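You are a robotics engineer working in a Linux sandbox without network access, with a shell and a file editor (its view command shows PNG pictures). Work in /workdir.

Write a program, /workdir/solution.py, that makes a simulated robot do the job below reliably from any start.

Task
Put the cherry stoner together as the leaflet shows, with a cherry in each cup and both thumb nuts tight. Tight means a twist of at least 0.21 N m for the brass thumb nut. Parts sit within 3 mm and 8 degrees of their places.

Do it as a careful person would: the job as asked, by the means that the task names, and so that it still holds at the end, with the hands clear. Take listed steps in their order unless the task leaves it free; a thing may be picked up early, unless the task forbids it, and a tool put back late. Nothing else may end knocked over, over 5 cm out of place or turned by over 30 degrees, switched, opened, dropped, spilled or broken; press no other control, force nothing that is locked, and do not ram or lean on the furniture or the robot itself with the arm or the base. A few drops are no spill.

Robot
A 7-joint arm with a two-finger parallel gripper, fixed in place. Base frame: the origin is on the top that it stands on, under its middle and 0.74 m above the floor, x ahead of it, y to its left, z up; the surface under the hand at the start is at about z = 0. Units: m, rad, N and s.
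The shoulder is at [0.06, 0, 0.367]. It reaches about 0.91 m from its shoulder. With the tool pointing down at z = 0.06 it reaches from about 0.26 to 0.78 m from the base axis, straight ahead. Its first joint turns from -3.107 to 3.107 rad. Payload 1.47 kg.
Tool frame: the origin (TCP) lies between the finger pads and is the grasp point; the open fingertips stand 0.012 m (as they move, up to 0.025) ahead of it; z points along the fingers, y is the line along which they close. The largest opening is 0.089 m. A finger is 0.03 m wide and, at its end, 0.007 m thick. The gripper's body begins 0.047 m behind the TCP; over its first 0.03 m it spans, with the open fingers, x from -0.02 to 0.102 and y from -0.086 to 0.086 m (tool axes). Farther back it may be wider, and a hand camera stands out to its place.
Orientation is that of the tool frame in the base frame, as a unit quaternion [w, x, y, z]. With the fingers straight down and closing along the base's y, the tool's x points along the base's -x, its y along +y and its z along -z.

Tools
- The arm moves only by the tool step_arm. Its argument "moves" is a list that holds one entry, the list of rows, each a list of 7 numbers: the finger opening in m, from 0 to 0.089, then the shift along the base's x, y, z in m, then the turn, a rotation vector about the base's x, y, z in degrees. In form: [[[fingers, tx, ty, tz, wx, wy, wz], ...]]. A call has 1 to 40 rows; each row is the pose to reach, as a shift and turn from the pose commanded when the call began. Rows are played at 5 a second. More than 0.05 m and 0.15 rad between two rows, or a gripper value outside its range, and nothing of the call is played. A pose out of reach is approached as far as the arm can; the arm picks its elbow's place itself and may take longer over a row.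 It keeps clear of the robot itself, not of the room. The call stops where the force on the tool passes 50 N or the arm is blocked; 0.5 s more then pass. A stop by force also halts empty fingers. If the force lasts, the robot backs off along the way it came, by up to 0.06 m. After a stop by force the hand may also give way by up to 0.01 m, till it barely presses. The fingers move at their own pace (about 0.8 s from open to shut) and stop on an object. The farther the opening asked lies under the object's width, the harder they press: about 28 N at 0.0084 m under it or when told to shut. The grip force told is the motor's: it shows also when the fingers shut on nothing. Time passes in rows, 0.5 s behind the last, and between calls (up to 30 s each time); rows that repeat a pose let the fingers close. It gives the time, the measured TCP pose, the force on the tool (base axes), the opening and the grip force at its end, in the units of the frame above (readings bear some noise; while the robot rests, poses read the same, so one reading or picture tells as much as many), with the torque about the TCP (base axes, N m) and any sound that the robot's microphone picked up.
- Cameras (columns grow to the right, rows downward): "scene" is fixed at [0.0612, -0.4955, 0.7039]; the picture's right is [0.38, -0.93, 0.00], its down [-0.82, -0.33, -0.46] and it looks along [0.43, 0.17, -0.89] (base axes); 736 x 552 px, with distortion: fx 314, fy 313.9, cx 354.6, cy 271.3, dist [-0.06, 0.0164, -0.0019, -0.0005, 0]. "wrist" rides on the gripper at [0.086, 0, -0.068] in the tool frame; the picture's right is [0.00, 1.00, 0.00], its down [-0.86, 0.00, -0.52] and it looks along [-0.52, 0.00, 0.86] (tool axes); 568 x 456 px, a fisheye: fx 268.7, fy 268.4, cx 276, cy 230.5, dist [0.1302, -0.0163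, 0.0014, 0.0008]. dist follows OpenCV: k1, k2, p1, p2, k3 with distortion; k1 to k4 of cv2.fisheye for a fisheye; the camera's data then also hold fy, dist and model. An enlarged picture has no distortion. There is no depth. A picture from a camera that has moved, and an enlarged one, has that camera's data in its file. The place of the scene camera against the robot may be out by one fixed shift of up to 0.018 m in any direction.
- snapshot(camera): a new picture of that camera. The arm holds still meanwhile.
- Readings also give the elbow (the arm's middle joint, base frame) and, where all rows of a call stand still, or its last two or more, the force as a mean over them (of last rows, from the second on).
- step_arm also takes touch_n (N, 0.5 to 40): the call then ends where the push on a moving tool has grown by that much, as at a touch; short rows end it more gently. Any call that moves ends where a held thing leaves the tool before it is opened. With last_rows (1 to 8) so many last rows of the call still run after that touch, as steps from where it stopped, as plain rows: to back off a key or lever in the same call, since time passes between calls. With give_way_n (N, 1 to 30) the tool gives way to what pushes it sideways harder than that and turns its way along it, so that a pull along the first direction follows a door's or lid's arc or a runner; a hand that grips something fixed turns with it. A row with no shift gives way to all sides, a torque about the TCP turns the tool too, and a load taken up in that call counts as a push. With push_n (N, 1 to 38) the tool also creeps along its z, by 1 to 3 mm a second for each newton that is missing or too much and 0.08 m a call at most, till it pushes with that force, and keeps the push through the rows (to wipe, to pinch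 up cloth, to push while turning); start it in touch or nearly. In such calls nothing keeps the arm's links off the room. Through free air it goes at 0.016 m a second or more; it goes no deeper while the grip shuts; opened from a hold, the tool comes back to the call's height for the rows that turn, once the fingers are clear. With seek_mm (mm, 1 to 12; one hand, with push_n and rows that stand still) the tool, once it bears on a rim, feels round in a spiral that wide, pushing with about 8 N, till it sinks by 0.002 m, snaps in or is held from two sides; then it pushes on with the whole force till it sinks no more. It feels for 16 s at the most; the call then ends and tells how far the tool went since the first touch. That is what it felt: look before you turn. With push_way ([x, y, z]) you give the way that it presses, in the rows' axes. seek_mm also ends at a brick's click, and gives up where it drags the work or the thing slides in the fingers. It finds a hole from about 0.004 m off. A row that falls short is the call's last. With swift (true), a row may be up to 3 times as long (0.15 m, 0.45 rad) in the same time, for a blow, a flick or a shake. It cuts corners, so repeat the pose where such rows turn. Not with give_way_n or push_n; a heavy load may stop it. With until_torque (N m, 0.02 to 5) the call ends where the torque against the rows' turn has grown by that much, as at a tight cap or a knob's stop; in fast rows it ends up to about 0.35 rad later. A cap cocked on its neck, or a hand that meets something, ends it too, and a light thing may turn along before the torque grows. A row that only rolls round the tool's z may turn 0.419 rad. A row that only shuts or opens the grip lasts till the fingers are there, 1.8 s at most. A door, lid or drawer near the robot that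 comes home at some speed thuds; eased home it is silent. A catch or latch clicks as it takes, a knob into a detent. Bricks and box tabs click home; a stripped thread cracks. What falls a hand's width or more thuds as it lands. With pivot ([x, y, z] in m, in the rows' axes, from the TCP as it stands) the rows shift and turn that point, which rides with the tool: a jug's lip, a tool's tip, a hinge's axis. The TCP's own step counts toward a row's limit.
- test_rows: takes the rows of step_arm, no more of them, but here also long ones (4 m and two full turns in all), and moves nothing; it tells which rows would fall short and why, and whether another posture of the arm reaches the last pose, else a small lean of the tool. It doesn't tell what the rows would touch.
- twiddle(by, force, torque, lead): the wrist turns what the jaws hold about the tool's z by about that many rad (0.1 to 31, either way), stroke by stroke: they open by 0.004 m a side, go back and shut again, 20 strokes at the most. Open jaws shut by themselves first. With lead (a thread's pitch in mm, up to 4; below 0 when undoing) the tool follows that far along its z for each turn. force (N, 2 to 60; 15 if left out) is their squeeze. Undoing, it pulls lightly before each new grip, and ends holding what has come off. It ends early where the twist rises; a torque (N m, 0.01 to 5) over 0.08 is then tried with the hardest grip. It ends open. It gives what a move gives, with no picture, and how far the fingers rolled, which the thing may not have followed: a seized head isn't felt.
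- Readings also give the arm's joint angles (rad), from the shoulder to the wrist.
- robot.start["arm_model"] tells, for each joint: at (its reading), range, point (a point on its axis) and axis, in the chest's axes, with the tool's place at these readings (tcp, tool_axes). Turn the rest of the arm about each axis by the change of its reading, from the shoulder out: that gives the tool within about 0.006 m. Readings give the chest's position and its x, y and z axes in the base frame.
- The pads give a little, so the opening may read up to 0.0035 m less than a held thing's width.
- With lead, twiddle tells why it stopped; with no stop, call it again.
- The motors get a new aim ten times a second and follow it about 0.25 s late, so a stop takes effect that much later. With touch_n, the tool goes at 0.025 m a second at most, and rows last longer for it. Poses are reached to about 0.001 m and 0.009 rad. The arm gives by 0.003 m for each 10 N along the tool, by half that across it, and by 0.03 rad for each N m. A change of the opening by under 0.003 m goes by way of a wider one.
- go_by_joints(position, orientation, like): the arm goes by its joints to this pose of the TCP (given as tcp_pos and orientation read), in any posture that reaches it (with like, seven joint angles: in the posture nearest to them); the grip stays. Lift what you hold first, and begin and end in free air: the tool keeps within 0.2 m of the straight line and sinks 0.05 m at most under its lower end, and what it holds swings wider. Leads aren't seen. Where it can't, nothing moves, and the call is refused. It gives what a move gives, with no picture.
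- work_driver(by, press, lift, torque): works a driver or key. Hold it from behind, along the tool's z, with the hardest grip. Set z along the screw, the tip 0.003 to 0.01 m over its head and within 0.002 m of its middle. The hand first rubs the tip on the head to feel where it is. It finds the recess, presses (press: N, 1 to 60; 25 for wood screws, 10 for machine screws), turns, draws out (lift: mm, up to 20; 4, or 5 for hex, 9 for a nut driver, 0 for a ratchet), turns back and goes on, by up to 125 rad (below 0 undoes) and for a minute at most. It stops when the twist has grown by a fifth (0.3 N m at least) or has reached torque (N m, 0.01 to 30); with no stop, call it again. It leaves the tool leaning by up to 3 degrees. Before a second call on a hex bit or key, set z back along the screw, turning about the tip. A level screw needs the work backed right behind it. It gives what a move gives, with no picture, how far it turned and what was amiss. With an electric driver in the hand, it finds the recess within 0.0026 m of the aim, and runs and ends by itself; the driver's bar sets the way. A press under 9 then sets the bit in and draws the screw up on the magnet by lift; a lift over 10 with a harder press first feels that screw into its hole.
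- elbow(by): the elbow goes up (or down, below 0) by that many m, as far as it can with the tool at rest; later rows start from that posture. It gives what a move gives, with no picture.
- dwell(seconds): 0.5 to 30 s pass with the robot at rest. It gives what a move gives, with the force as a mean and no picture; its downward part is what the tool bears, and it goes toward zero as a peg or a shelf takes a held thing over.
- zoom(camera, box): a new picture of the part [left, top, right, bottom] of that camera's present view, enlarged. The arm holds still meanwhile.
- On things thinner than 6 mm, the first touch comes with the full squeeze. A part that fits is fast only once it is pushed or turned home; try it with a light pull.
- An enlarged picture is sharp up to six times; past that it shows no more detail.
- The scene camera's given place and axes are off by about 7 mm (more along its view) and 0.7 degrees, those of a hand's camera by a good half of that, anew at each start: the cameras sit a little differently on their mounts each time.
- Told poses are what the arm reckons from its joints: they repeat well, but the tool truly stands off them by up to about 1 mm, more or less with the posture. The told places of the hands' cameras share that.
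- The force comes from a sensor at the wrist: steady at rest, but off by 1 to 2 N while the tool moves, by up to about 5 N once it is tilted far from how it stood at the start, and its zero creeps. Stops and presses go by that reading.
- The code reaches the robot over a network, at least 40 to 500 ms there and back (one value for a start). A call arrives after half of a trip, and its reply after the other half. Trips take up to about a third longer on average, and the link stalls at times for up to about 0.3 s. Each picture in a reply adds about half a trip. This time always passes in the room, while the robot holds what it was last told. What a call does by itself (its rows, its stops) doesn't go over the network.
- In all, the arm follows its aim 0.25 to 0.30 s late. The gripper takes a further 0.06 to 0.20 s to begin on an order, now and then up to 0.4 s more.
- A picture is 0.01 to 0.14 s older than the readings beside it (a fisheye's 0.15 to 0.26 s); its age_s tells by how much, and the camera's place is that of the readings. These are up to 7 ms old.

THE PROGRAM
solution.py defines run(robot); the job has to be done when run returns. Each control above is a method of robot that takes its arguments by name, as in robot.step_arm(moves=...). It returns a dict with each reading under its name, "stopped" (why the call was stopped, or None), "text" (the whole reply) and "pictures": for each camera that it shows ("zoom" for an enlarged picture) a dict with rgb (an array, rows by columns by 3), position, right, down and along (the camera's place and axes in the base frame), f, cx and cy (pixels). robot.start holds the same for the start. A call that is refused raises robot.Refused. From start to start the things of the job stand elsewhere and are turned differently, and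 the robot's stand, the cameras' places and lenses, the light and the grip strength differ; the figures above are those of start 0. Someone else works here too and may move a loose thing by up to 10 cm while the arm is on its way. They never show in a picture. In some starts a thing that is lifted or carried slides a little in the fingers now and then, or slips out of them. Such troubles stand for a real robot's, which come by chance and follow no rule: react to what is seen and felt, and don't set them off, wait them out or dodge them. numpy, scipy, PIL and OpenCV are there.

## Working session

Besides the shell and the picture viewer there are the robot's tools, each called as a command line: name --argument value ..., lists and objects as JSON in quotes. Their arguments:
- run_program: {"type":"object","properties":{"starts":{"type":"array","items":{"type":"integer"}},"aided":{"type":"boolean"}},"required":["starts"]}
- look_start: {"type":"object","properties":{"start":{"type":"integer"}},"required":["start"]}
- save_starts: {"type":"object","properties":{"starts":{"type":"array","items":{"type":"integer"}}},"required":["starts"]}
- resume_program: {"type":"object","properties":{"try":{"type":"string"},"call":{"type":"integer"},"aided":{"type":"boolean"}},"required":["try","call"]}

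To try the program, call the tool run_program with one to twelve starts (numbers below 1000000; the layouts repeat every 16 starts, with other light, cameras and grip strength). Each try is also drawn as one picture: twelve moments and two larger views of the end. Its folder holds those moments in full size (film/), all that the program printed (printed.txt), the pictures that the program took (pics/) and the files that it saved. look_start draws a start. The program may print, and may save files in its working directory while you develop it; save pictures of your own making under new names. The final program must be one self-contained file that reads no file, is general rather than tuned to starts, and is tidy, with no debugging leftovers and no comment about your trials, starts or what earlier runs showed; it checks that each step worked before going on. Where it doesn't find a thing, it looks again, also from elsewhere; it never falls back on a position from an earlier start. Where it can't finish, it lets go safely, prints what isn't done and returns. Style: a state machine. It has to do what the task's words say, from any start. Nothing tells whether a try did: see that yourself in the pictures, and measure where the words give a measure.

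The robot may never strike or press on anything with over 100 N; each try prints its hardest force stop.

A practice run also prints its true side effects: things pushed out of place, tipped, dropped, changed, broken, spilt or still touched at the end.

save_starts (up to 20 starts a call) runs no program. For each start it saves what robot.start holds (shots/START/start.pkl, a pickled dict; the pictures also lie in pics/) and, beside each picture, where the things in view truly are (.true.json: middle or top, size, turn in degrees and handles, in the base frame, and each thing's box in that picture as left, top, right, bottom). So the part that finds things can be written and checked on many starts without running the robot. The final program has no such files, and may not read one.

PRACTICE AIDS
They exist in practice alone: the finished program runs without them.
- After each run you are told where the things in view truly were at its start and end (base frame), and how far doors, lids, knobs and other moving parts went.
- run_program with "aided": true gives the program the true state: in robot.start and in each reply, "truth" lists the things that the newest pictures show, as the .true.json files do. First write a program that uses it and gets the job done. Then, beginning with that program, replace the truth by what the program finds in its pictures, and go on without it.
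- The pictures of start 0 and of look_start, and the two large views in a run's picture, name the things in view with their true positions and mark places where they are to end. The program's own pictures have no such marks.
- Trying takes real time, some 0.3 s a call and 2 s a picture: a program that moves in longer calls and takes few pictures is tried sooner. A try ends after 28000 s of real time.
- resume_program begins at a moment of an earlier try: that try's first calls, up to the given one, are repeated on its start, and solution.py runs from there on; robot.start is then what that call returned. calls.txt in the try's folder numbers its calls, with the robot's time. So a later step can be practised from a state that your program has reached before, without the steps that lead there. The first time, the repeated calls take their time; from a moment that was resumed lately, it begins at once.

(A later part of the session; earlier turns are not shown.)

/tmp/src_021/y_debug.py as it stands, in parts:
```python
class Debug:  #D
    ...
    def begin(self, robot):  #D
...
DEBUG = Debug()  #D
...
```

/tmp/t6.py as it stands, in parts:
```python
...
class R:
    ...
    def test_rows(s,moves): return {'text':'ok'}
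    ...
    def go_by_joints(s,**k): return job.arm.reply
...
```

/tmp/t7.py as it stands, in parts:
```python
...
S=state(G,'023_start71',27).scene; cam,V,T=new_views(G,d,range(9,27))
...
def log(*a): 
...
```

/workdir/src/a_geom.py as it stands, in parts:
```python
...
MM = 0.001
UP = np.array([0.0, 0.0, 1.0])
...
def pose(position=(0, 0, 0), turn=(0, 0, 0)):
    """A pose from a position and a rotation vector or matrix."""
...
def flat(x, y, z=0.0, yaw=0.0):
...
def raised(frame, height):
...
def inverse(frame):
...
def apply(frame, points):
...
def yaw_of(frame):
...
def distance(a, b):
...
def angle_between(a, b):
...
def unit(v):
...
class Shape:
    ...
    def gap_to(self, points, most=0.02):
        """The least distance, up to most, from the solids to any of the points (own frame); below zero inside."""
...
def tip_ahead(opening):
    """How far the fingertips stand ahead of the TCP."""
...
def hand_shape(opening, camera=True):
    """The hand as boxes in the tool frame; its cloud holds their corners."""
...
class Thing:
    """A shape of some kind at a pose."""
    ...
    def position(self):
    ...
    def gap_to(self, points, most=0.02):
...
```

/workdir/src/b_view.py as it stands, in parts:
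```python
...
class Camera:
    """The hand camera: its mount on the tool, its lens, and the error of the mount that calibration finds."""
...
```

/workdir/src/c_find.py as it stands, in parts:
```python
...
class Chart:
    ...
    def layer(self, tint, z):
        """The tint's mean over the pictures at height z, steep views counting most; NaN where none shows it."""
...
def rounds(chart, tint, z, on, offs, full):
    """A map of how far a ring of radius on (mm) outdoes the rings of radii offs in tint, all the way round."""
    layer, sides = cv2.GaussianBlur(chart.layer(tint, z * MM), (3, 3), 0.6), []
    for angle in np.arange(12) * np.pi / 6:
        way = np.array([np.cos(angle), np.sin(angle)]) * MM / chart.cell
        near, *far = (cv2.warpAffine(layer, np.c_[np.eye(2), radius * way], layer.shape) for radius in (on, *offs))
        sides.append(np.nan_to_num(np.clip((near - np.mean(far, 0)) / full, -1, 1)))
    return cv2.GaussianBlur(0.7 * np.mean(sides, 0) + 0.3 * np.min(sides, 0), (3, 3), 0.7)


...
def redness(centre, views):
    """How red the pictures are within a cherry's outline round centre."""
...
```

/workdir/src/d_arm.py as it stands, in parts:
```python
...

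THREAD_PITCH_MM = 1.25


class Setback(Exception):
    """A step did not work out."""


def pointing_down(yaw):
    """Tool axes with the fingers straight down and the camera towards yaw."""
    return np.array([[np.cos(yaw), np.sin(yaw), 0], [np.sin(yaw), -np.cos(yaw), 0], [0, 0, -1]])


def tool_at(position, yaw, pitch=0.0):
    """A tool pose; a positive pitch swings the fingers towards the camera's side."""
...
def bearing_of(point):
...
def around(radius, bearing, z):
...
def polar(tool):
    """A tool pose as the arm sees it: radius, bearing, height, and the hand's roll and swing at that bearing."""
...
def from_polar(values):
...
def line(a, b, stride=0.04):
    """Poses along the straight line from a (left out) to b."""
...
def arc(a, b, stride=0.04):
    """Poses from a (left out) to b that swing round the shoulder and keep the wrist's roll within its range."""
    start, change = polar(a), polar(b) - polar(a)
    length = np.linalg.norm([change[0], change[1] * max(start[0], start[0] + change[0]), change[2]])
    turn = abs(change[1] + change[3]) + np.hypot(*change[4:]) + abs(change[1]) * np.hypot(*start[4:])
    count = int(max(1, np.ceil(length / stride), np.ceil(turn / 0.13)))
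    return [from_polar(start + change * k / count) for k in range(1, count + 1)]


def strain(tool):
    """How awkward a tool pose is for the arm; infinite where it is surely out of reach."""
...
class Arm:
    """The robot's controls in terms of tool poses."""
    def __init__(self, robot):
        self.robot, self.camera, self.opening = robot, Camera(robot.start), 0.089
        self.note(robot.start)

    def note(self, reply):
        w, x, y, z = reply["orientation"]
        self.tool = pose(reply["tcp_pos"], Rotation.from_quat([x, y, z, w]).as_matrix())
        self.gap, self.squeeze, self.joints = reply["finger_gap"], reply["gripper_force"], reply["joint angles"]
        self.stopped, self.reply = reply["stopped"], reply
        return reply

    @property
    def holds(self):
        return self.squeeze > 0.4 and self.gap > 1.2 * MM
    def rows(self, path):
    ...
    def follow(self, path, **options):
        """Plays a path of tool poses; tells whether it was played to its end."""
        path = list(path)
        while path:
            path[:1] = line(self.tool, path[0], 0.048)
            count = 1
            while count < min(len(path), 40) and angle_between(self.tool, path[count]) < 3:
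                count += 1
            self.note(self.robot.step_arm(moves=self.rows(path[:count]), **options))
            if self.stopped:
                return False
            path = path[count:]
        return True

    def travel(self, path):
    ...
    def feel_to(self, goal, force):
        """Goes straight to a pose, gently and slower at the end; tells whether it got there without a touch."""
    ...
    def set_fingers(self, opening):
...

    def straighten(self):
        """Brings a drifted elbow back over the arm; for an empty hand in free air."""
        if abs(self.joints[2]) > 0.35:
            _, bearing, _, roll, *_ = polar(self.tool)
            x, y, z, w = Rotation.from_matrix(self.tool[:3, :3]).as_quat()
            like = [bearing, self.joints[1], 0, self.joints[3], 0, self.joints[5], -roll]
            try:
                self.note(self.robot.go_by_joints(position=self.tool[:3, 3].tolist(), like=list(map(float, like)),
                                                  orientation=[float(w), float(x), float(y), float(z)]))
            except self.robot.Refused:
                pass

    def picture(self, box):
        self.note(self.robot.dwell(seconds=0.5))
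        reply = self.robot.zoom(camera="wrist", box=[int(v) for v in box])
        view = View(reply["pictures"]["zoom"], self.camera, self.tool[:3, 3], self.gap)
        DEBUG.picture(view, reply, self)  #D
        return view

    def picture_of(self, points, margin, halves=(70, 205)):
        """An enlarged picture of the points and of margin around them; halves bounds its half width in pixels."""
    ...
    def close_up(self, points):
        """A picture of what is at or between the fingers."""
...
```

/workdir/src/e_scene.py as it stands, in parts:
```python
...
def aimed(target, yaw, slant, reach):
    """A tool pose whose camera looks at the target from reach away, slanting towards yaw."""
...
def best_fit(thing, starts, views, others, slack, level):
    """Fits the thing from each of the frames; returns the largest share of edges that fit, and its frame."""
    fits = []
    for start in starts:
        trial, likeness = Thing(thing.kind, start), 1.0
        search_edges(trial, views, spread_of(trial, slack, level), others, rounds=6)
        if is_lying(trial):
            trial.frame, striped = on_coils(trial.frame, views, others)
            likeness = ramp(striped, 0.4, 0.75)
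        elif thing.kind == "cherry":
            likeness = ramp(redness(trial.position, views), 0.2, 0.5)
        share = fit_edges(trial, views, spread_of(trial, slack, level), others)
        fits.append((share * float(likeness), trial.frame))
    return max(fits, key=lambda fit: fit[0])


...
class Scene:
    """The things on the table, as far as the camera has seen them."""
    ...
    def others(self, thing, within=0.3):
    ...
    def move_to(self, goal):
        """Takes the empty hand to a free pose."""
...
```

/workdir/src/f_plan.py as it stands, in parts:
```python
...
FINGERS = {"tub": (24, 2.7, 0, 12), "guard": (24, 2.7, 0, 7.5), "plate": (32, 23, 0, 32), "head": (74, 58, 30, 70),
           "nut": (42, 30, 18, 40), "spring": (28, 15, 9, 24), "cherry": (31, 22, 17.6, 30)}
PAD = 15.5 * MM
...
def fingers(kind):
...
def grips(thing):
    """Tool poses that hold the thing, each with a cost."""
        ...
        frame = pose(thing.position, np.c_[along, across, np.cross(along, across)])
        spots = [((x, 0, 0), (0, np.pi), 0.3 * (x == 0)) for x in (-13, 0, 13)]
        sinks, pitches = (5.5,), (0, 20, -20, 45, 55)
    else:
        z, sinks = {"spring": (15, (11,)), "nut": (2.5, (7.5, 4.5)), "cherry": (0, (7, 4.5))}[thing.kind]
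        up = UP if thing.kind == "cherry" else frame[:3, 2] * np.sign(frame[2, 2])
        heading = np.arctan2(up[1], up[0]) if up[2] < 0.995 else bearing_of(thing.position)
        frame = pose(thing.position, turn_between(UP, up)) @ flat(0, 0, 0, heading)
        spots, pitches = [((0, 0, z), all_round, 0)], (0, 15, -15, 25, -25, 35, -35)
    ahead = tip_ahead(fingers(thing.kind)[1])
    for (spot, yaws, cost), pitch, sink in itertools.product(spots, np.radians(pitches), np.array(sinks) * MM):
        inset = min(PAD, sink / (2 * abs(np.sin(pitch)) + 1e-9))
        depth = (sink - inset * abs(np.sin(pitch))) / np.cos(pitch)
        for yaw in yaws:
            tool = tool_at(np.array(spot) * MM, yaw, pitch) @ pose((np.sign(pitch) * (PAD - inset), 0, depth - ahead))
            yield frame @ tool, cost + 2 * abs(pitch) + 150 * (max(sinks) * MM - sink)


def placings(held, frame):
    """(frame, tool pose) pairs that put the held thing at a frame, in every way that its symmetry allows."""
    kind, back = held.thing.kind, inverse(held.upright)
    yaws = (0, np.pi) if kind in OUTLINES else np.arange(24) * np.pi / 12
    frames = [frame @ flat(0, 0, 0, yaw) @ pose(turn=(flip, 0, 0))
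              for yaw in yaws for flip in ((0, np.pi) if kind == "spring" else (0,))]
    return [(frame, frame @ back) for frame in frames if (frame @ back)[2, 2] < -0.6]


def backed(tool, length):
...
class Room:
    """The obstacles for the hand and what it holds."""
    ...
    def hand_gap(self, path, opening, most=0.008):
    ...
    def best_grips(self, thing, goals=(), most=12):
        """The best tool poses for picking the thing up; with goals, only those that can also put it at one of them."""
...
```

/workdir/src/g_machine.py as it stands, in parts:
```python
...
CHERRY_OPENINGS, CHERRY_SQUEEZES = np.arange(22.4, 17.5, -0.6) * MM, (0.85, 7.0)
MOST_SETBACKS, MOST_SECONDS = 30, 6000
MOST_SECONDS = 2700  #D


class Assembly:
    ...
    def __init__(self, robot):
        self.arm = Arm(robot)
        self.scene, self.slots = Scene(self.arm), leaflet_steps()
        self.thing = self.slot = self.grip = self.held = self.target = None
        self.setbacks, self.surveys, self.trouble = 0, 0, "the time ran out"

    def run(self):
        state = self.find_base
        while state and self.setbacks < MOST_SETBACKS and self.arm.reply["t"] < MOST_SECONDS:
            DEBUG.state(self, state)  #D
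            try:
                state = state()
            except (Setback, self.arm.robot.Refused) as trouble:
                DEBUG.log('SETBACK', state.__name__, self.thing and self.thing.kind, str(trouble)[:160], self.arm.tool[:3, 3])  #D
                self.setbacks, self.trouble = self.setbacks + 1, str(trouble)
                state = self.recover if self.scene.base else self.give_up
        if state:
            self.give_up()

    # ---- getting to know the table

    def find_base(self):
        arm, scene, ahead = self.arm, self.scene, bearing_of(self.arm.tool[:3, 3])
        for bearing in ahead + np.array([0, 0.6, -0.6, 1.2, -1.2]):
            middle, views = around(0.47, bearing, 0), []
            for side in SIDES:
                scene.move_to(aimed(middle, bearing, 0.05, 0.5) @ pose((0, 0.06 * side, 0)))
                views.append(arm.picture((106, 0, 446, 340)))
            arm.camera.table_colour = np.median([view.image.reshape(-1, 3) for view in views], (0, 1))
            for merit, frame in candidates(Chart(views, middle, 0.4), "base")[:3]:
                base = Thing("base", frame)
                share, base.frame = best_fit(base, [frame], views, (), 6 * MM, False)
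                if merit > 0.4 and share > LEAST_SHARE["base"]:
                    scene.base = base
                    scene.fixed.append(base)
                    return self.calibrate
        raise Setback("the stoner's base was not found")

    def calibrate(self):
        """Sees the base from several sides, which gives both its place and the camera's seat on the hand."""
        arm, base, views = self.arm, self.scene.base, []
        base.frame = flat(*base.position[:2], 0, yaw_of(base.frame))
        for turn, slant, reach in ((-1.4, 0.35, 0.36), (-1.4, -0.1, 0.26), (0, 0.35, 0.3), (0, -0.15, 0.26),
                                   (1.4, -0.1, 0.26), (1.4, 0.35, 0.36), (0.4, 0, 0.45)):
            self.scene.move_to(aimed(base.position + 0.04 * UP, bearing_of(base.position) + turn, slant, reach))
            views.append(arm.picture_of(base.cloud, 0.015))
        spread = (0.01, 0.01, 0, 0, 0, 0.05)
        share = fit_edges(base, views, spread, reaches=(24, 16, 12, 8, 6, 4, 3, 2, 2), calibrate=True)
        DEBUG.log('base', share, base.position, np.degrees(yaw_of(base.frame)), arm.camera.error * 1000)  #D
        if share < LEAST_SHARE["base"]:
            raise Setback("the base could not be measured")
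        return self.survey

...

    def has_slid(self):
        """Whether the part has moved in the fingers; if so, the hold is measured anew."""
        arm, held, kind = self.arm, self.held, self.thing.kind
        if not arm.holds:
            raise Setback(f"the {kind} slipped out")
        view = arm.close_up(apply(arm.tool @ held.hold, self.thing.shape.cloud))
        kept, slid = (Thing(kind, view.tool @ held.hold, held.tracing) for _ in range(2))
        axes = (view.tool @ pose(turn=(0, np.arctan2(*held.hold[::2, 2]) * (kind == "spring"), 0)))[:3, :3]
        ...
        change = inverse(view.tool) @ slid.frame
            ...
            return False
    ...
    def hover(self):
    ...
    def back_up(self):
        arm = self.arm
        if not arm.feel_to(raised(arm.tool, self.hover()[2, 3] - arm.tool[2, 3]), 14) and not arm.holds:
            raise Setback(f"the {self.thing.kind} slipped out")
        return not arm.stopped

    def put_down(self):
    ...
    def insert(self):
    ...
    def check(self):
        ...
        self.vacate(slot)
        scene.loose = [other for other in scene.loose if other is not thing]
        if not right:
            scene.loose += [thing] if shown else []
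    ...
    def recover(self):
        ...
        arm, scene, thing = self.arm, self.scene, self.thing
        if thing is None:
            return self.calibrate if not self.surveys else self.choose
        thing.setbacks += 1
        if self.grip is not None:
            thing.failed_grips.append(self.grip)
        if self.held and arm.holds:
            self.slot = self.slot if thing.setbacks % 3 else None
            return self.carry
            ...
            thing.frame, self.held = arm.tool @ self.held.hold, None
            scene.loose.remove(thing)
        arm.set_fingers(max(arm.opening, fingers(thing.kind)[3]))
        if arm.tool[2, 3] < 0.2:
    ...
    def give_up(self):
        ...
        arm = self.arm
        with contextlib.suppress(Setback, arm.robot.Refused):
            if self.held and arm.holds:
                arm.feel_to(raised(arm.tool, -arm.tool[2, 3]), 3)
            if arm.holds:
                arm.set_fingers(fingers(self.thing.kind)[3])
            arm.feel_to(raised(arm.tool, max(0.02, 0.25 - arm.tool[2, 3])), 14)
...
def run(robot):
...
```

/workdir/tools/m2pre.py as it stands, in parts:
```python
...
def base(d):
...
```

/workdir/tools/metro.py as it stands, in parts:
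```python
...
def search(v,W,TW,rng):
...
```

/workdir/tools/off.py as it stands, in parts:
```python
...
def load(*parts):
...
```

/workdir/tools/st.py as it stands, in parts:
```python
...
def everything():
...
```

```bash
cd /workdir && cp -r src /tmp/src_023
python - <<'EOF'
import re
def sub(f,a,b):
    s=open(f).read(); assert s.count(a)==1,(f,a,s.count(a)); open(f,'w').write(s.replace(a,b))
d='src/d_arm.py'
sub(d,'''THREAD_PITCH_MM = 1.25


class Setback(Exception):
    """A step did not work out."""
''','''THREAD_PITCH_MM = 1.25
MOST_SECONDS = 3300
FELL_SHORT = "the arm fell short of its path"


class Setback(Exception):
    """A step did not work out."""


class OutOfTime(Exception):
    """The time for the job is used up."""
''')
sub(d,'''    """Poses from a (left out) to b that swing round the shoulder and keep the wrist's roll within its range."""
    start, change = polar(a), polar(b) - polar(a)
''','''    """Poses from a (left out) to b that swing round the shoulder and keep the wrist's joints within their range.

    A hand that leans one way at a and another way at b goes through upright.
    """
    start, end = polar(a), polar(b)
    if min(np.hypot(*start[4:]), np.hypot(*end[4:])) > 0.3 and unit(start[4:]) @ unit(end[4:]) < 0.8:
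        upright = from_polar((start + end) / 2 * (1, 1, 1, 1, 0, 0))
        return arc(a, upright, stride) + arc(upright, b, stride)
    change = end - start
''')
sub(d,'''        self.robot, self.camera, self.opening = robot, Camera(robot.start), 0.089
''','''        self.robot, self.camera, self.opening = robot, Camera(robot.start), 0.089
        self.deadline = robot.start["t"] + MOST_SECONDS
''')
sub(d,'''        self.stopped, self.reply = reply["stopped"], reply
        return reply
''','''        self.stopped, self.reply = reply["stopped"], reply
        if reply["t"] > self.deadline:
            self.deadline += 120
            raise OutOfTime
''')
sub(d,'''            if self.stopped:
                return False
            path = path[count:]
''','''            if distance(self.tool, path[count - 1]) > 0.025 or angle_between(self.tool, path[count - 1]) > 0.2:
                self.stopped = self.stopped or FELL_SHORT
            if self.stopped:
                return False
            path = path[count:]
''')
s=open(d).read(); i=s.index('    def straighten(self):'); j=s.index('    def picture(self, box):')
s=s[:i]+'''    def unwind(self):
        """Goes by the joints to the plain posture: elbow over the arm, fingers down, camera outward. For free air."""
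        radius, bearing, z, *_ = polar(self.tool)
        x, y, z_turn, w = Rotation.from_matrix(pointing_down(bearing)).as_quat().tolist()
        for radius in (max(radius, 0.3), 0.42):
            with contextlib.suppress(self.robot.Refused):
                return self.note(self.robot.go_by_joints(position=around(radius, bearing, max(z, 0.3)).tolist(),
                                                         orientation=[w, x, y, z_turn], like=[bearing, 0, 0, 2, 0, 1.1, 0]))

    def straighten(self):
        """Brings a drifted elbow back over the arm; for an empty hand in free air."""
        if max(abs(self.joints[2]), abs(self.joints[4]) / 2) > 0.35:
            _, bearing, _, roll, *_ = polar(self.tool)
            x, y, z, w = Rotation.from_matrix(self.tool[:3, :3]).as_quat().tolist()
            like = [bearing, self.joints[1], 0, self.joints[3], 0, self.joints[5], -float(roll)]
            with contextlib.suppress(self.robot.Refused):
                self.note(self.robot.go_by_joints(position=self.tool[:3, 3].tolist(), orientation=[w, x, y, z], like=list(map(float, like))))

'''+s[j:]
s=s.replace("like=[bearing, 0, 0, 2, 0, 1.1, 0]","like=[float(bearing), 0, 0, 2, 0, 1.1, 0]")
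open(d,'w').write(s)

c='src/c_find.py'
sub(c,'''    layer, sides = cv2.GaussianBlur(chart.layer(tint, z * MM), (3, 3), 0.6), []
''','''    layer, mean, least = cv2.GaussianBlur(chart.layer(tint, z * MM), (3, 3), 0.6), 0, 1
''')
sub(c,'''        sides.append(np.nan_to_num(np.clip((near - np.mean(far, 0)) / full, -1, 1)))
    return cv2.GaussianBlur(0.7 * np.mean(sides, 0) + 0.3 * np.min(sides, 0), (3, 3), 0.7)
''','''        side = np.nan_to_num(np.clip((near - sum(far) / len(far)) / full, -1, 1))
        mean, least = mean + side / 12, np.minimum(least, side)
    return cv2.GaussianBlur(0.7 * mean + 0.3 * least, (3, 3), 0.7)
''')

f='src/f_plan.py'
sub(f,'''"nut": (42, 30, 18, 40), "spring": (28, 15, 9, 24)''','''"nut": (37, 30, 18, 37), "spring": (23, 15, 9, 22)''')
sub(f,'''        spots, pitches = [((0, 0, z), all_round, 0)], (0, 15, -15, 25, -25, 35, -35)
''','''        spots, pitches = [((0, 0, z), all_round, 0)], (0, 15, -15, 25, -25, 35, -35, 45, 55, 62, 69)
''')
sub(f,"if (frame @ back)[2, 2] < -0.6]","if (frame @ back)[2, 2] < -0.3]")

e='src/e_scene.py'
sub(e,'''        if thing.kind == "cherry":
            right = aside < 4 * MM and rise < 6 * MM
''','''        if thing.kind in ("cherry", "spring"):
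            right = aside < 4 * MM and rise < 6 * MM and (thing.kind == "cherry" or lean < 0.2)
''')

g='src/g_machine.py'
sub(g,'''MOST_SETBACKS, MOST_SECONDS = 30, 6000
MOST_SECONDS = 2700  #D
''','''MOST_SETBACKS = 30
''')
sub(g,'''        self.setbacks, self.surveys, self.trouble = 0, 0, "the time ran out"
''','''        self.setbacks, self.surveys, self.trouble = 0, 0, None
''')
s=open(g).read(); i=s.index('    def run(self):\n        state'); j=s.index('    # ---- getting to know')
s=s[:i]+'''    def run(self):
        state = self.find_base
        while state:
            DEBUG.state(self, state)  #D
            try:
                state = state()
            except OutOfTime:
                self.trouble, state = "the time ran out", self.give_up
            except Exception as trouble:
                DEBUG.log('SETBACK', state.__name__, self.thing and self.thing.kind, str(trouble)[:160], self.arm.tool[:3, 3], '' if isinstance(trouble, Setback) else __import__('traceback').format_exc())  #D
                self.setbacks, self.trouble = self.setbacks + 1, str(trouble)
                state = self.recover if self.setbacks < MOST_SETBACKS else self.give_up

'''+s[j:]
open(g,'w').write(s)
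sub(g,'''        for bearing in ahead + np.array([0, 0.6, -0.6, 1.2, -1.2]):
''','''        arm.unwind()
        for bearing in ahead + np.array([0, 0.6, -0.6, 1.2, -1.2]):
''')
sub(g,'''        raise Setback("the stoner's base was not found")
''','''        self.trouble = "the stoner's base was not found"
        return self.give_up
''')
sub(g,'''            self.scene.move_to(aimed(base.position + 0.04 * UP, bearing_of(base.position) + turn, slant, reach))
            views.append(arm.picture_of(base.cloud, 0.015))
''','''            with contextlib.suppress(Setback):
                self.scene.move_to(aimed(base.position + 0.04 * UP, bearing_of(base.position) + turn, slant, reach))
                views.append(arm.picture_of(base.cloud, 0.015))
''')
sub(g,'''            raise Setback("the base could not be measured")
''','''            self.scene.fixed.remove(base)
            self.scene.base = None
            raise Setback("the base could not be measured")
''')
sub(g,'''    def has_slid(self):
        """Whether the part has moved in the fingers; if so, the hold is measured anew."""
        arm, held, kind = self.arm, self.held, self.thing.kind
        if not arm.holds:
''','''    def still_holds(self):
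        """A cherry is held too lightly for the grip force to be sure, so it is also looked for between the fingers."""
        arm = self.arm
        if not self.held or arm.holds or self.thing.kind != "cherry":
            return bool(self.held) and arm.holds
        centre = (arm.tool @ self.held.hold)[:3, 3]
        view = arm.close_up(centre[None])
        DEBUG.log('  between', redness(centre, [view]), arm.squeeze)  #D
        return redness(centre, [view]) > 0.35

    def has_slid(self):
        """Whether the part has moved in the fingers; if so, the hold is measured anew."""
        arm, held, kind = self.arm, self.held, self.thing.kind
        if not self.still_holds():
''')
sub(g,'''        if not arm.holds:
            raise Setback(f"the {self.thing.kind} slipped out")
        return arm.tool[2, 3] - floor
''','''        if not self.still_holds():
            raise Setback(f"the {self.thing.kind} slipped out")
        return arm.tool[2, 3] - floor
''')
sub(g,'''14) and not arm.holds:
            raise Setback(f"the {self.thing.kind} slipped out")
        return not arm.stopped
''','''14) and not self.still_holds():
            raise Setback(f"the {self.thing.kind} slipped out")
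        return arm.tool[2, 3] > self.hover()[2, 3] - 3 * MM
''')
sub(g,'''        if thing is None:
            return self.calibrate if not self.surveys else self.choose
        thing.setbacks += 1
        if self.grip is not None:
            thing.failed_grips.append(self.grip)
        if self.held and arm.holds:
''','''        if arm.stopped == FELL_SHORT:
            arm.follow(line(arm.tool, raised(arm.tool, max(0.01, 0.3 - arm.tool[2, 3])), 0.02))
            arm.unwind()
        if thing is None:
            return self.choose if scene.base else self.find_base
        thing.setbacks += 1
        if self.grip is not None:
            thing.failed_grips.append(self.grip)
        if self.still_holds():
''')
sub(g,'''            scene.loose.remove(thing)
        arm.set_fingers(max''','''            scene.loose = [other for other in scene.loose if other is not thing]
        arm.set_fingers(max''')
sub(g,'''        with contextlib.suppress(Setback, arm.robot.Refused):
            if self.held and arm.holds:
                arm.feel_to(raised(arm.tool, -arm.tool[2, 3]), 3)
            if arm.holds:
''','''        with contextlib.suppress(Exception):
            if self.held:
                arm.feel_to(raised(arm.tool, 0.03 - arm.tool[2, 3]), 3)
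            if self.held or arm.holds:
''')
EOF
sed -n 1,24p src/a_geom.py; cat tools/build.py; timeout 250 python /tmp/t7.py 2>&1 | tail -4
cat > /tmp/t9.py <<'EOF'
import sys,time; sys.path.insert(0,'/workdir/tools')
from st import *
G=everything(); globals().update({k:v for k,v in G.items() if not k.startswith('__')})
for d,c in (('023_start74',783),('023_start76',791),('023_start64',692)):
    job=state(G,d,c); S=job.scene; th=job.thing; print(th.kind,th.position,[(o.kind,o.position.round(3),round(yaw_of(o.frame),2)) for o in S.others(th,0.15)])
    R=Room(S,without=[th]); t0=time.time()
    for g in R.best_grips(th,most=10):
        op=fingers(th.kind)[0]
        print(polar(g).round(2),'tilt',np.degrees(np.arccos(-g[2,2])).round(),'gap',round(R.hand_gap([g],op)*1e3,1),'stand',round(hand_shape(op).gap_to(apply(inverse(g),S.fixed[0].cloud),0.1)*1e3))
    print(time.time()-t0)
EOF
python /tmp/t9.py
```

```text
"""Assembles the six-cherry stoner as its leaflet shows.

The hand camera finds every part by colour and then by fitting the part's edges. Grips and paths are chosen
with a box model of the hand. A state machine takes the parts through the leaflet's steps and checks each one.
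Lengths are in metres unless a name or a table says millimetres; poses are 4 x 4 matrices in the base frame.
"""
import contextlib
import functools
import itertools

import cv2
import numpy as np
from scipy import ndimage
from scipy.spatial import cKDTree
from scipy.spatial.transform import Rotation
import pickle, time, os, sys  #D

MM = 0.001
UP = np.array([0.0, 0.0, 1.0])
SHOULDER = np.array([0.06, 0.0, 0.367])


# ---------------------------------------------------------------- poses

"""build.py [final] [parts=abcd] [resume=DIR:CALL] [extra files]: concatenates src into solution.py"""
import sys,glob,base64,zlib
args=sys.argv[1:]; final='final' in args; parts=[a[6:] for a in args if a.startswith('parts=')]
files=[f for f in sorted(glob.glob('/workdir/src/*.py')) if not parts or f.split('/')[-1][0] in parts[0]]+[a for a in args if a.endswith('.py')]
text=''.join(open(f).read() for f in files)
for a in args:
    if a.startswith('resume='):
        d,c=a[7:].split(':'); f=sorted(glob.glob(f'/workdir/runs/{d}*/states/{int(c):04d}_*.pkl'))[-1]; print(f)
        text+='RESUME = "'+base64.b64encode(zlib.compress(open(f,'rb').read(),9)).decode()+'"  #D\n'
if final: text=''.join(l for l in text.splitlines(True) if not l.rstrip().endswith('#D'))
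compile(text,'s','exec'); open('/workdir/solution.py','w').write(text); print(len(text.splitlines()),'lines',len(text),'bytes')
16 560 MB ('  cand', 'spring', 0.9718775153160095, 0.7911292834159656)
16 560 MB ('found', 'spring', array([ 0.25, -0.37,  0.02]), 'ERR[-0.0, 0.5, -0.1] lean 0.0/0')
16 560 MB ('found', 'spring', array([ 0.05, -0.27,  0.02]), 'ERR[-0.1, 0.0, -0.1] lean 0.0/0')
done 16.14264678955078 560
0783_recover.pkl
nut [ 0.2  -0.07  0.01] [('dish', array([ 0.22, -0.14, -0.  ]), -0.02)]
[ 0.15 -0.38  0.03 -1.64 -0.96  0.06] tilt 55.0 gap 4.5 stand 7
[ 0.15 -0.45  0.03 -0.52  0.22  0.38] tilt 25.0 gap 1.5 stand 2
[ 0.15 -0.41  0.03 -1.61 -0.78  0.03] tilt 45.0 gap 3.2 stand 3
[ 0.15 -0.46  0.03 -0.51  0.3   0.53] tilt 35.0 gap 1.8 stand 5
[ 0.15 -0.37  0.03 -1.65 -1.08  0.08] tilt 62.0 gap 4.5 stand 9
[ 0.15 -0.41  0.03 -1.61 -0.78  0.03] tilt 45.0 gap 1.8 stand 4
[ 0.15 -0.39  0.03 -1.63 -0.96  0.05] tilt 55.0 gap 2.0 stand 6
[ 0.15 -0.37  0.03 -1.65 -1.2   0.1 ] tilt 69.0 gap 3.8 stand 13
[ 0.15 -0.39  0.03 -1.63 -1.08  0.07] tilt 62.0 gap 1.5 stand 9
[ 0.15 -0.45  0.03  2.62  0.22  0.38] tilt 25.0 gap 1.5 stand 2
0.5653553009033203
0791_recover.pkl
nut [ 0.15 -0.1   0.01] [('dish', array([ 0.2 , -0.21, -0.  ]), 3.03)]
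[ 0.14 -0.79  0.03  0.76 -0.42  0.44] tilt 35.0 gap 8.0 stand 15
[ 0.14 -0.79  0.03  0.77 -0.3   0.31] tilt 25.0 gap 4.9 stand 5
[ 0.14 -0.79  0.03  0.51 -0.3   0.53] tilt 35.0 gap 5.7 stand 6
[ 0.14 -0.78  0.03  1.02 -0.52  0.32] tilt 35.0 gap 5.1 stand 5
[ 0.14 -0.79  0.03  0.77 -0.42  0.44] tilt 35.0 gap 8.0 stand 13
[ 0.14 -0.78  0.03 -2.12 -0.52  0.32] tilt 35.0 gap 5.1 stand 5
[ 0.14 -0.77  0.03 -2.14 -0.66  0.42] tilt 45.0 gap 8.0 stand 13
[ 0.14 -0.79  0.03 -2.38 -0.42  0.44] tilt 35.0 gap 8.0 stand 15
[ 0.14 -0.79  0.03 -2.37 -0.3   0.31] tilt 25.0 gap 4.9 stand 5
[ 0.14 -0.75  0.03 -2.15 -0.8   0.52] tilt 55.0 gap 8.0 stand 19
0.394244909286499
0692_recover.pkl
spring [ 0.41 -0.31  0.  ] [('base', array([ 0.44, -0.23, -0.  ]), -0.0), ('head', array([ 0.32, -0.39, -0.  ]), 3.05), ('tub', array([ 0.44, -0.23,  0.01]), -0.0), ('plate', array([ 0.44, -0.22,  0.05]), -0.0), ('cherry', array([ 0.4 , -0.24,  0.06]), -0.0), ('cherry', array([ 0.4 , -0.2 ,  0.06]), -0.0), ('cherry', array([ 0.44, -0.24,  0.06]), -0.0), ('cherry', array([ 0.44, -0.2 ,  0.06]), -0.0), ('cherry', array([ 0.48, -0.24,  0.06]), -0.0), ('cherry', array([ 0.48, -0.2 ,  0.06]), -0.0), ('guard', array([ 0.44, -0.23,  0.05]), -0.01)]
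0.08376526832580566
```

```bash
cd /workdir && cat > /tmp/x_stand.py <<'EOF'


def run(robot):
    robot = DEBUG.begin(robot)
    arm = Arm(robot); x0 = arm.tool[0, 3]; y0 = arm.tool[1, 3]
    arm.unwind(); DEBUG.log('unwound', arm.joints, arm.tool[:3, 3])
    spot = (0.1956, -0.0653) if y0 > 0.05 else (0.1521, -0.0964) if y0 < -0.1 else (0.16, -0.02)
    thing = Thing('nut', flat(*spot, 0.0075)); scene = Scene(arm); room = Room(scene); op = fingers('nut')[0]; arm.opening = op
    arm.travel(arc(arm.tool, tool_at(around(0.3, bearing_of(thing.position), 0.25), bearing_of(thing.position))))
    out = []
    for g, cost in grips(thing):
        if np.isfinite(strain(g)) and room.hand_gap([g], op) > 0.0005:
            tip = (g @ pose((0, 0, tip_ahead(0.03))))[2, 3]
            if any(angle_between(g, o[0]) < 0.01 for o in out): continue
            b = backed(g, 0.06); up = raised(b, 0.08)
            path = arc(arm.tool, up) + line(up, b) + line(b, g, 0.015)
            picks = np.unique(np.linspace(0, len(path) - 1, 40).astype(int))
            text = robot.test_rows(moves=arm.rows([path[k] for k in picks]))['text']
            gap = hand_shape(op).gap_to(apply(inverse(g), scene.fixed[0].cloud), 0.1)
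            out.append((g, gap, text, len(picks)))
    pickle.dump(out, open('out.pkl', 'wb'))
EOF
python tools/build.py /tmp/x_stand.py
```

```text
2009 lines 106731 bytes
```

run_program --starts '[74,76,77]' --aided true

```text
start 74: the program ran to its end; ended at 10 s after 70 calls; force stops 0; side effects: none; picture: runs/024_start74/film.png
truly, at the start (base frame, m): white stone tub middle [0.751, -0.095, 0.018], turned 149.0 degrees; white cup plate middle [0.595, -0.347, 0.012], turned 180.0 degrees; ripe cherry middle [0.273, -0.172, 0.014], turned 179.0 degrees; ripe cherry middle [0.222, -0.172, 0.014], turned -114.0 degrees; ripe cherry middle [0.172, -0.171, 0.014], turned -47.0 degrees; ripe cherry middle [0.276, -0.12, 0.014], turned 20.0 degrees; ripe cherry middle [0.224, -0.118, 0.014], turned 87.0 degrees; ripe cherry middle [0.171, -0.117, 0.014], turned 154.0 degrees; clear splash guard middle [0.786, -0.316, 0.014], turned -59.0 degrees; red punch head middle [0.346, -0.333, 0.038], turned 179.0 degrees; coil spring middle [0.215, -0.409, 0.025], turned 19.0 degrees; coil spring middle [0.451, -0.403, 0.025], turned 72.0 degrees; brass thumb nut middle [0.374, -0.155, 0.011], turned 139.0 degrees; brass thumb nut middle [0.195, -0.066, 0.008], turned 64.0 degrees
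truly, at the end (base frame, m): white stone tub middle [0.751, -0.095, 0.018], turned 149.0 degrees; white cup plate middle [0.595, -0.347, 0.012], turned 180.0 degrees; ripe cherry middle [0.273, -0.172, 0.014], turned 179.0 degrees; ripe cherry middle [0.222, -0.172, 0.014], turned -114.0 degrees; ripe cherry middle [0.172, -0.171, 0.014], turned -47.0 degrees; ripe cherry middle [0.276, -0.12, 0.014], turned 20.0 degrees; ripe cherry middle [0.224, -0.118, 0.014], turned 87.0 degrees; ripe cherry middle [0.171, -0.117, 0.014], turned 154.0 degrees; clear splash guard middle [0.786, -0.316, 0.014], turned -59.0 degrees; red punch head middle [0.346, -0.333, 0.038], turned 179.0 degrees; coil spring middle [0.215, -0.409, 0.025], turned 19.0 degrees; coil spring middle [0.451, -0.403, 0.025], turned 72.0 degrees; brass thumb nut middle [0.374, -0.155, 0.011], turned 139.0 degrees; brass thumb nut middle [0.195, -0.066, 0.008], turned 64.0 degrees; shallow cherry dish middle [0.223, -0.145, 0.006], turned 179.0 degrees; cherry glaze bottle middle [0.045, -0.24, 0.064], turned -172.0 degrees

start 76: the program ran to its end; ended at 9 s after 30 calls; force stops 0; side effects: none; picture: runs/024_start76/film.png
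truly, at the start (base frame, m): white stone tub middle [0.622, -0.007, 0.018], turned 84.0 degrees; white cup plate middle [0.539, -0.319, 0.012], turned 179.0 degrees; ripe cherry middle [0.245, -0.245, 0.014], turned 174.0 degrees; ripe cherry middle [0.195, -0.241, 0.014], turned -119.0 degrees; ripe cherry middle [0.145, -0.235, 0.014], turned -52.0 degrees; ripe cherry middle [0.254, -0.194, 0.014], turned 15.0 degrees; ripe cherry middle [0.202, -0.187, 0.014], turned 82.0 degrees; ripe cherry middle [0.15, -0.181, 0.014], turned 149.0 degrees; clear splash guard middle [0.741, -0.375, 0.014], turned 139.0 degrees; red punch head middle [0.316, -0.334, 0.038], turned 180.0 degrees; coil spring middle [0.277, -0.405, 0.025], turned 144.0 degrees; coil spring middle [0.034, -0.39, 0.025], turned 89.0 degrees; brass thumb nut middle [0.213, -0.1, 0.008], turned -11.0 degrees; brass thumb nut middle [0.152, -0.096, 0.008], turned 93.0 degrees; stoner leaflet middle [0.44, -0.529, 0.133], turned -180.0 degrees; shallow cherry dish middle [0.198, -0.214, 0.006], turned 173.0 degrees
truly, at the end (base frame, m): white stone tub middle [0.622, -0.007, 0.018], turned 84.0 degrees; white cup plate middle [0.539, -0.319, 0.012], turned 179.0 degrees; ripe cherry middle [0.245, -0.245, 0.014], turned 174.0 degrees; ripe cherry middle [0.195, -0.241, 0.014], turned -119.0 degrees; ripe cherry middle [0.145, -0.235, 0.014], turned -52.0 degrees; ripe cherry middle [0.254, -0.194, 0.014], turned 15.0 degrees; ripe cherry middle [0.202, -0.187, 0.014], turned 82.0 degrees; ripe cherry middle [0.15, -0.181, 0.014], turned 149.0 degrees; clear splash guard middle [0.741, -0.375, 0.014], turned 139.0 degrees; red punch head middle [0.316, -0.334, 0.038], turned 180.0 degrees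; coil spring middle [0.277, -0.405, 0.025], turned 144.0 degrees; coil spring middle [0.034, -0.39, 0.025], turned 89.0 degrees; brass thumb nut middle [0.213, -0.1, 0.008], turned -11.0 degrees; brass thumb nut middle [0.152, -0.096, 0.008], turned 93.0 degrees; shallow cherry dish middle [0.198, -0.214, 0.006], turned 173.0 degrees; peg board middle [0.128, -0.35, 0.013], turned -180.0 degrees

start 77: the program ran to its end; ended at 7 s after 22 calls; force stops 0; side effects: none; picture: runs/024_start77/film.png
truly, at the start (base frame, m): white stone tub middle [0.796, -0.094, 0.018], turned 38.0 degrees; white cup plate middle [0.633, -0.373, 0.012], turned -179.0 degrees; ripe cherry middle [0.335, -0.283, 0.014], turned -180.0 degrees; ripe cherry middle [0.284, -0.284, 0.014], turned -113.0 degrees; ripe cherry middle [0.234, -0.284, 0.014], turned -46.0 degrees; ripe cherry middle [0.338, -0.231, 0.014], turned 21.0 degrees; ripe cherry middle [0.285, -0.23, 0.014], turned 88.0 degrees; ripe cherry middle [0.233, -0.23, 0.014], turned 155.0 degrees; clear splash guard middle [0.825, -0.329, 0.014], turned -59.0 degrees; red punch head middle [0.412, -0.381, 0.038], turned 177.0 degrees; coil spring middle [0.544, -0.294, 0.025], turned -20.0 degrees; coil spring middle [0.423, -0.273, 0.007], turned 6.0 degrees; brass thumb nut middle [0.259, -0.16, 0.008], turned -166.0 degrees; brass thumb nut middle [0.259, -0.503, 0.008], turned 116.0 degrees
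truly, at the end (base frame, m): white stone tub middle [0.796, -0.094, 0.018], turned 38.0 degrees; white cup plate middle [0.633, -0.373, 0.012], turned -179.0 degrees; ripe cherry middle [0.335, -0.283, 0.014], turned -180.0 degrees; ripe cherry middle [0.284, -0.284, 0.014], turned -113.0 degrees; ripe cherry middle [0.234, -0.284, 0.014], turned -46.0 degrees; ripe cherry middle [0.338, -0.231, 0.014], turned 21.0 degrees; ripe cherry middle [0.285, -0.23, 0.014], turned 88.0 degrees; ripe cherry middle [0.233, -0.23, 0.014], turned 155.0 degrees; clear splash guard middle [0.825, -0.329, 0.014], turned -59.0 degrees; red punch head middle [0.412, -0.381, 0.038], turned 177.0 degrees; coil spring middle [0.544, -0.294, 0.025], turned -20.0 degrees; coil spring middle [0.423, -0.273, 0.007], turned 6.0 degrees; brass thumb nut middle [0.259, -0.16, 0.008], turned -166.0 degrees; brass thumb nut middle [0.259, -0.503, 0.008], turned 116.0 degrees; shallow cherry dish middle [0.285, -0.257, 0.006], turned 180.0 degrees; cherry glaze bottle middle [0.095, -0.29, 0.064], turned -172.0 degrees
```

```bash
cd /workdir && cat runs/024_start7*/log.txt; head -3 runs/024_start77/trace.txt | cut -c1-250; cat > /tmp/t11.py <<'EOF'
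import sys,re; sys.path.insert(0,'/workdir/tools')
from st import *
G=everything(); globals().update({k:v for k,v in G.items() if not k.startswith('__')})
for s in (74,76,77):
    print('==',s)
    for g,gap,text,n in pickle.load(open(f'runs/024_start{s}/out.pkl','rb')):
        m=re.search(r'\(row (\d+): (.*?); short by (\S+) m and (\S+) rad(.*?)\)',text)
        p=polar(g)
        print(f'tilt {np.degrees(np.arccos(-g[2,2])):.0f} az {np.degrees(np.arctan2(g[1,2],g[0,2])):.0f} roll {p[3]:.1f} gap {gap*1e3:.0f}', 'OK' if not m else f'{n-int(m.group(1))} {m.group(2)[-14:]} {m.group(3)} {"alt" if m.group(5) else ""}', end=' | ')
    print()
EOF
python /tmp/t11.py
```

```text
[4s v-1] unwound [0.321, -0.494, 0.0, 2.309, -0.003, 1.326, 0.002] [0.3778, 0.1045, 0.3956]
[4s v-1] unwound [-0.641, -0.216, -0.056, 2.054, -0.014, 1.304, 0.009] [0.3766, -0.2685, 0.4016]
[4s v-1] unwound [-0.047, -0.124, -0.014, 2.026, 0.0, 1.241, 0.003] [0.5001, -0.0273, 0.3792]
1 go_by_joints   {'position': [0.5001,-0.0272,0.3789],'orientation': [0.0,0.9995237812331134,-0.03085791226670045,0.0],'like': [-0.061725623144558206,0,0,2,0,1.1,0]} -> 4s [500.1,-27.3,379.2] F[0.1,0.1,0.5] T[-0.02,0.01,0.01] gap 88.8 0.0N  
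2 step_arm 6 [37.0,-145.9,-31.5,-129.2,-0.1,-0.1,-7.6]  -> 6s [354.0,-58.4,249.9] F[-0.1,0.3,-0.2] T[-0.05,-0.01,0.0] gap 36.8 0.1N  
3 test_rows 11 [37.0,-189.6,38.7,-219.5,1.0,15.1,14.9]  would fall short: row 9, 10, 11 (row 9: the arm would meet the robot's body; short by 0.004 m and 0.0 rad; no clear posture reaches the last pose from here; it does with the tool turned by [-0.1
== 74
tilt 0 az 0 roll 0.0 gap 5 7  the shoulder) 0.01 alt | tilt 0 az 0 roll 0.3 gap 11 7  the shoulder) 0.01 alt | tilt 0 az 0 roll 0.5 gap 11 6  the shoulder) 0.01 alt | tilt 0 az 0 roll 0.8 gap 8 7  the shoulder) 0.01 alt | tilt 0 az 0 roll 1.0 gap 1 7  the shoulder) 0.01 alt | tilt 15 az -176 roll -2.6 gap 14 OK | tilt 15 az -161 roll -2.4 gap 14 OK | tilt 15 az -146 roll -2.1 gap 14 OK | tilt 15 az -131 roll -1.9 gap 3 OK | tilt 15 az 154 roll 0.0 gap 20 OK | tilt 15 az 169 roll 0.3 gap 32 OK | tilt 15 az -176 roll 0.5 gap 35 OK | tilt 15 az -161 roll 0.8 gap 25 OK | tilt 15 az -146 roll 1.0 gap 14 OK | tilt 15 az -131 roll 1.3 gap 3 OK | tilt 15 az 139 roll -0.3 gap 9 OK | tilt 25 az 124 roll 2.6 gap 2 OK | tilt 25 az -176 roll -2.6 gap 28 OK | tilt 25 az -161 roll -2.4 gap 27 OK | tilt 25 az -146 roll -2.1 gap 20 OK | tilt 25 az -131 roll -1.8 gap 5 OK | tilt 25 az 154 roll -0.0 gap 27 OK | tilt 25 az 169 roll 0.3 gap 40 OK | tilt 25 az -176 roll 0.5 gap 45 OK | tilt 25 az -161 roll 0.8 gap 32 OK | tilt 25 az -146 roll 1.0 gap 20 OK | tilt 25 az -131 roll 1.3 gap 5 OK | tilt 25 az 124 roll -0.5 gap 2 OK | tilt 25 az 139 roll -0.3 gap 13 OK | tilt 35 az 124 roll 2.6 gap 5 OK | tilt 35 az -176 roll -2.6 gap 43 OK | tilt 35 az -161 roll -2.4 gap 42 OK | tilt 35 az -146 roll -2.1 gap 26 OK | tilt 35 az -131 roll -1.9 gap 11 OK | tilt 35 az 154 roll -0.0 gap 36 OK | tilt 35 az 169 roll 0.3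 gap 48 OK | tilt 35 az -176 roll 0.5 gap 50 OK | tilt 35 az -161 roll 0.8 gap 42 OK | tilt 35 az -146 roll 1.0 gap 26 OK | tilt 35 az -131 roll 1.3 gap 11 OK | tilt 35 az 124 roll -0.5 gap 5 OK | tilt 35 az 139 roll -0.3 gap 19 OK | tilt 45 az 124 roll 2.6 gap 11 OK | tilt 45 az -176 roll -2.6 gap 50 OK | tilt 45 az -161 roll -2.4 gap 46 OK | tilt 45 az -146 roll -2.1 gap 34 OK | tilt 45 az -131 roll -1.9 gap 17 OK | tilt 45 az -116 roll -1.6 gap 4 OK | tilt 55 az 124 roll 2.6 gap 14 OK | tilt 55 az -176 roll -2.6 gap 48 OK | tilt 55 az -161 roll -2.4 gap 45 OK | tilt 55 az -146 roll -2.1 gap 41 OK | tilt 55 az -131 roll -1.9 gap 22 OK | tilt 55 az -116 roll -1.6 gap 6 OK | tilt 62 az 109 roll 2.4 gap 4 OK | tilt 62 az 124 roll 2.6 gap 18 OK | tilt 62 az -176 roll -2.6 gap 48 OK | tilt 62 az -161 roll -2.4 gap 44 OK | tilt 62 az -146 roll -2.1 gap 42 OK | tilt 62 az -131 roll -1.9 gap 25 OK | tilt 62 az -116 roll -1.6 gap 9 OK | tilt 69 az 109 roll 2.4 gap 8 OK | tilt 69 az 124 roll 2.6 gap 22 OK | tilt 69 az -176 roll -2.6 gap 47 OK | tilt 69 az -161 roll -2.4 gap 43 OK | tilt 69 az -146 roll -2.1 gap 41 OK | tilt 69 az -131 roll -1.9 gap 29 OK | tilt 69 az -116 roll -1.6 gap 14 OK | 
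== 76
tilt 25 az 179 roll -2.4 gap 5 OK | tilt 25 az 179 roll 0.8 gap 5 OK | tilt 35 az 164 roll -2.6 gap 6 OK | tilt 35 az 179 roll -2.4 gap 15 OK | tilt 35 az -166 roll -2.1 gap 5 OK | tilt 35 az 164 roll 0.5 gap 6 OK | tilt 35 az 179 roll 0.8 gap 15 OK | tilt 35 az -166 roll 1.0 gap 5 OK | tilt 45 az 164 roll -2.6 gap 13 OK | tilt 45 az 179 roll -2.4 gap 20 OK | tilt 45 az -166 roll -2.1 gap 13 OK | tilt 45 az -151 roll -1.9 gap 1 OK | tilt 55 az 164 roll -2.6 gap 19 OK | tilt 55 az 179 roll -2.4 gap 24 OK | tilt 55 az -166 roll -2.1 gap 19 OK | tilt 55 az -151 roll -1.9 gap 5 OK | tilt 62 az 104 roll 2.7 gap 1 OK | tilt 62 az 164 roll -2.7 gap 23 OK | tilt 62 az 179 roll -2.4 gap 26 OK | tilt 62 az -166 roll -2.2 gap 23 OK | tilt 62 az -151 roll -1.9 gap 10 OK | tilt 69 az 89 roll 2.4 gap 1 OK | tilt 69 az 104 roll 2.7 gap 6 OK | tilt 69 az 164 roll -2.7 gap 25 OK | tilt 69 az 179 roll -2.4 gap 27 OK | tilt 69 az -166 roll -2.2 gap 25 OK | tilt 69 az -151 roll -1.9 gap 16 OK | tilt 69 az -136 roll -1.6 gap 5 OK | 
== 77
tilt 15 az -176 roll 0.3 gap 3 2 e robot's body 0.004 alt | tilt 25 az 169 roll 0.0 gap 4 OK | tilt 25 az -176 roll 0.3 gap 10 OK | tilt 35 az -161 roll -2.6 gap 8 1 e robot's body 0.015 alt | tilt 35 az 169 roll 0.0 gap 14 OK | tilt 35 az -176 roll 0.3 gap 20 OK | tilt 35 az -161 roll 0.5 gap 8 OK | tilt 35 az 154 roll -0.3 gap 1 OK | tilt 45 az -161 roll -2.6 gap 15 OK | tilt 45 az -146 roll -2.4 gap 2 OK | tilt 55 az -161 roll -2.7 gap 22 OK | tilt 55 az -146 roll -2.4 gap 6 OK | tilt 55 az 139 roll 2.7 gap 1 OK | tilt 62 az 139 roll 2.7 gap 4 OK | tilt 62 az -161 roll -2.7 gap 26 OK | tilt 62 az -146 roll -2.4 gap 12 OK | tilt 69 az 139 roll 2.7 gap 11 OK | tilt 69 az -161 roll -2.7 gap 27 OK | tilt 69 az -146 roll -2.4 gap 17 OK | tilt 69 az -131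 roll -2.2 gap 6 OK | 
```

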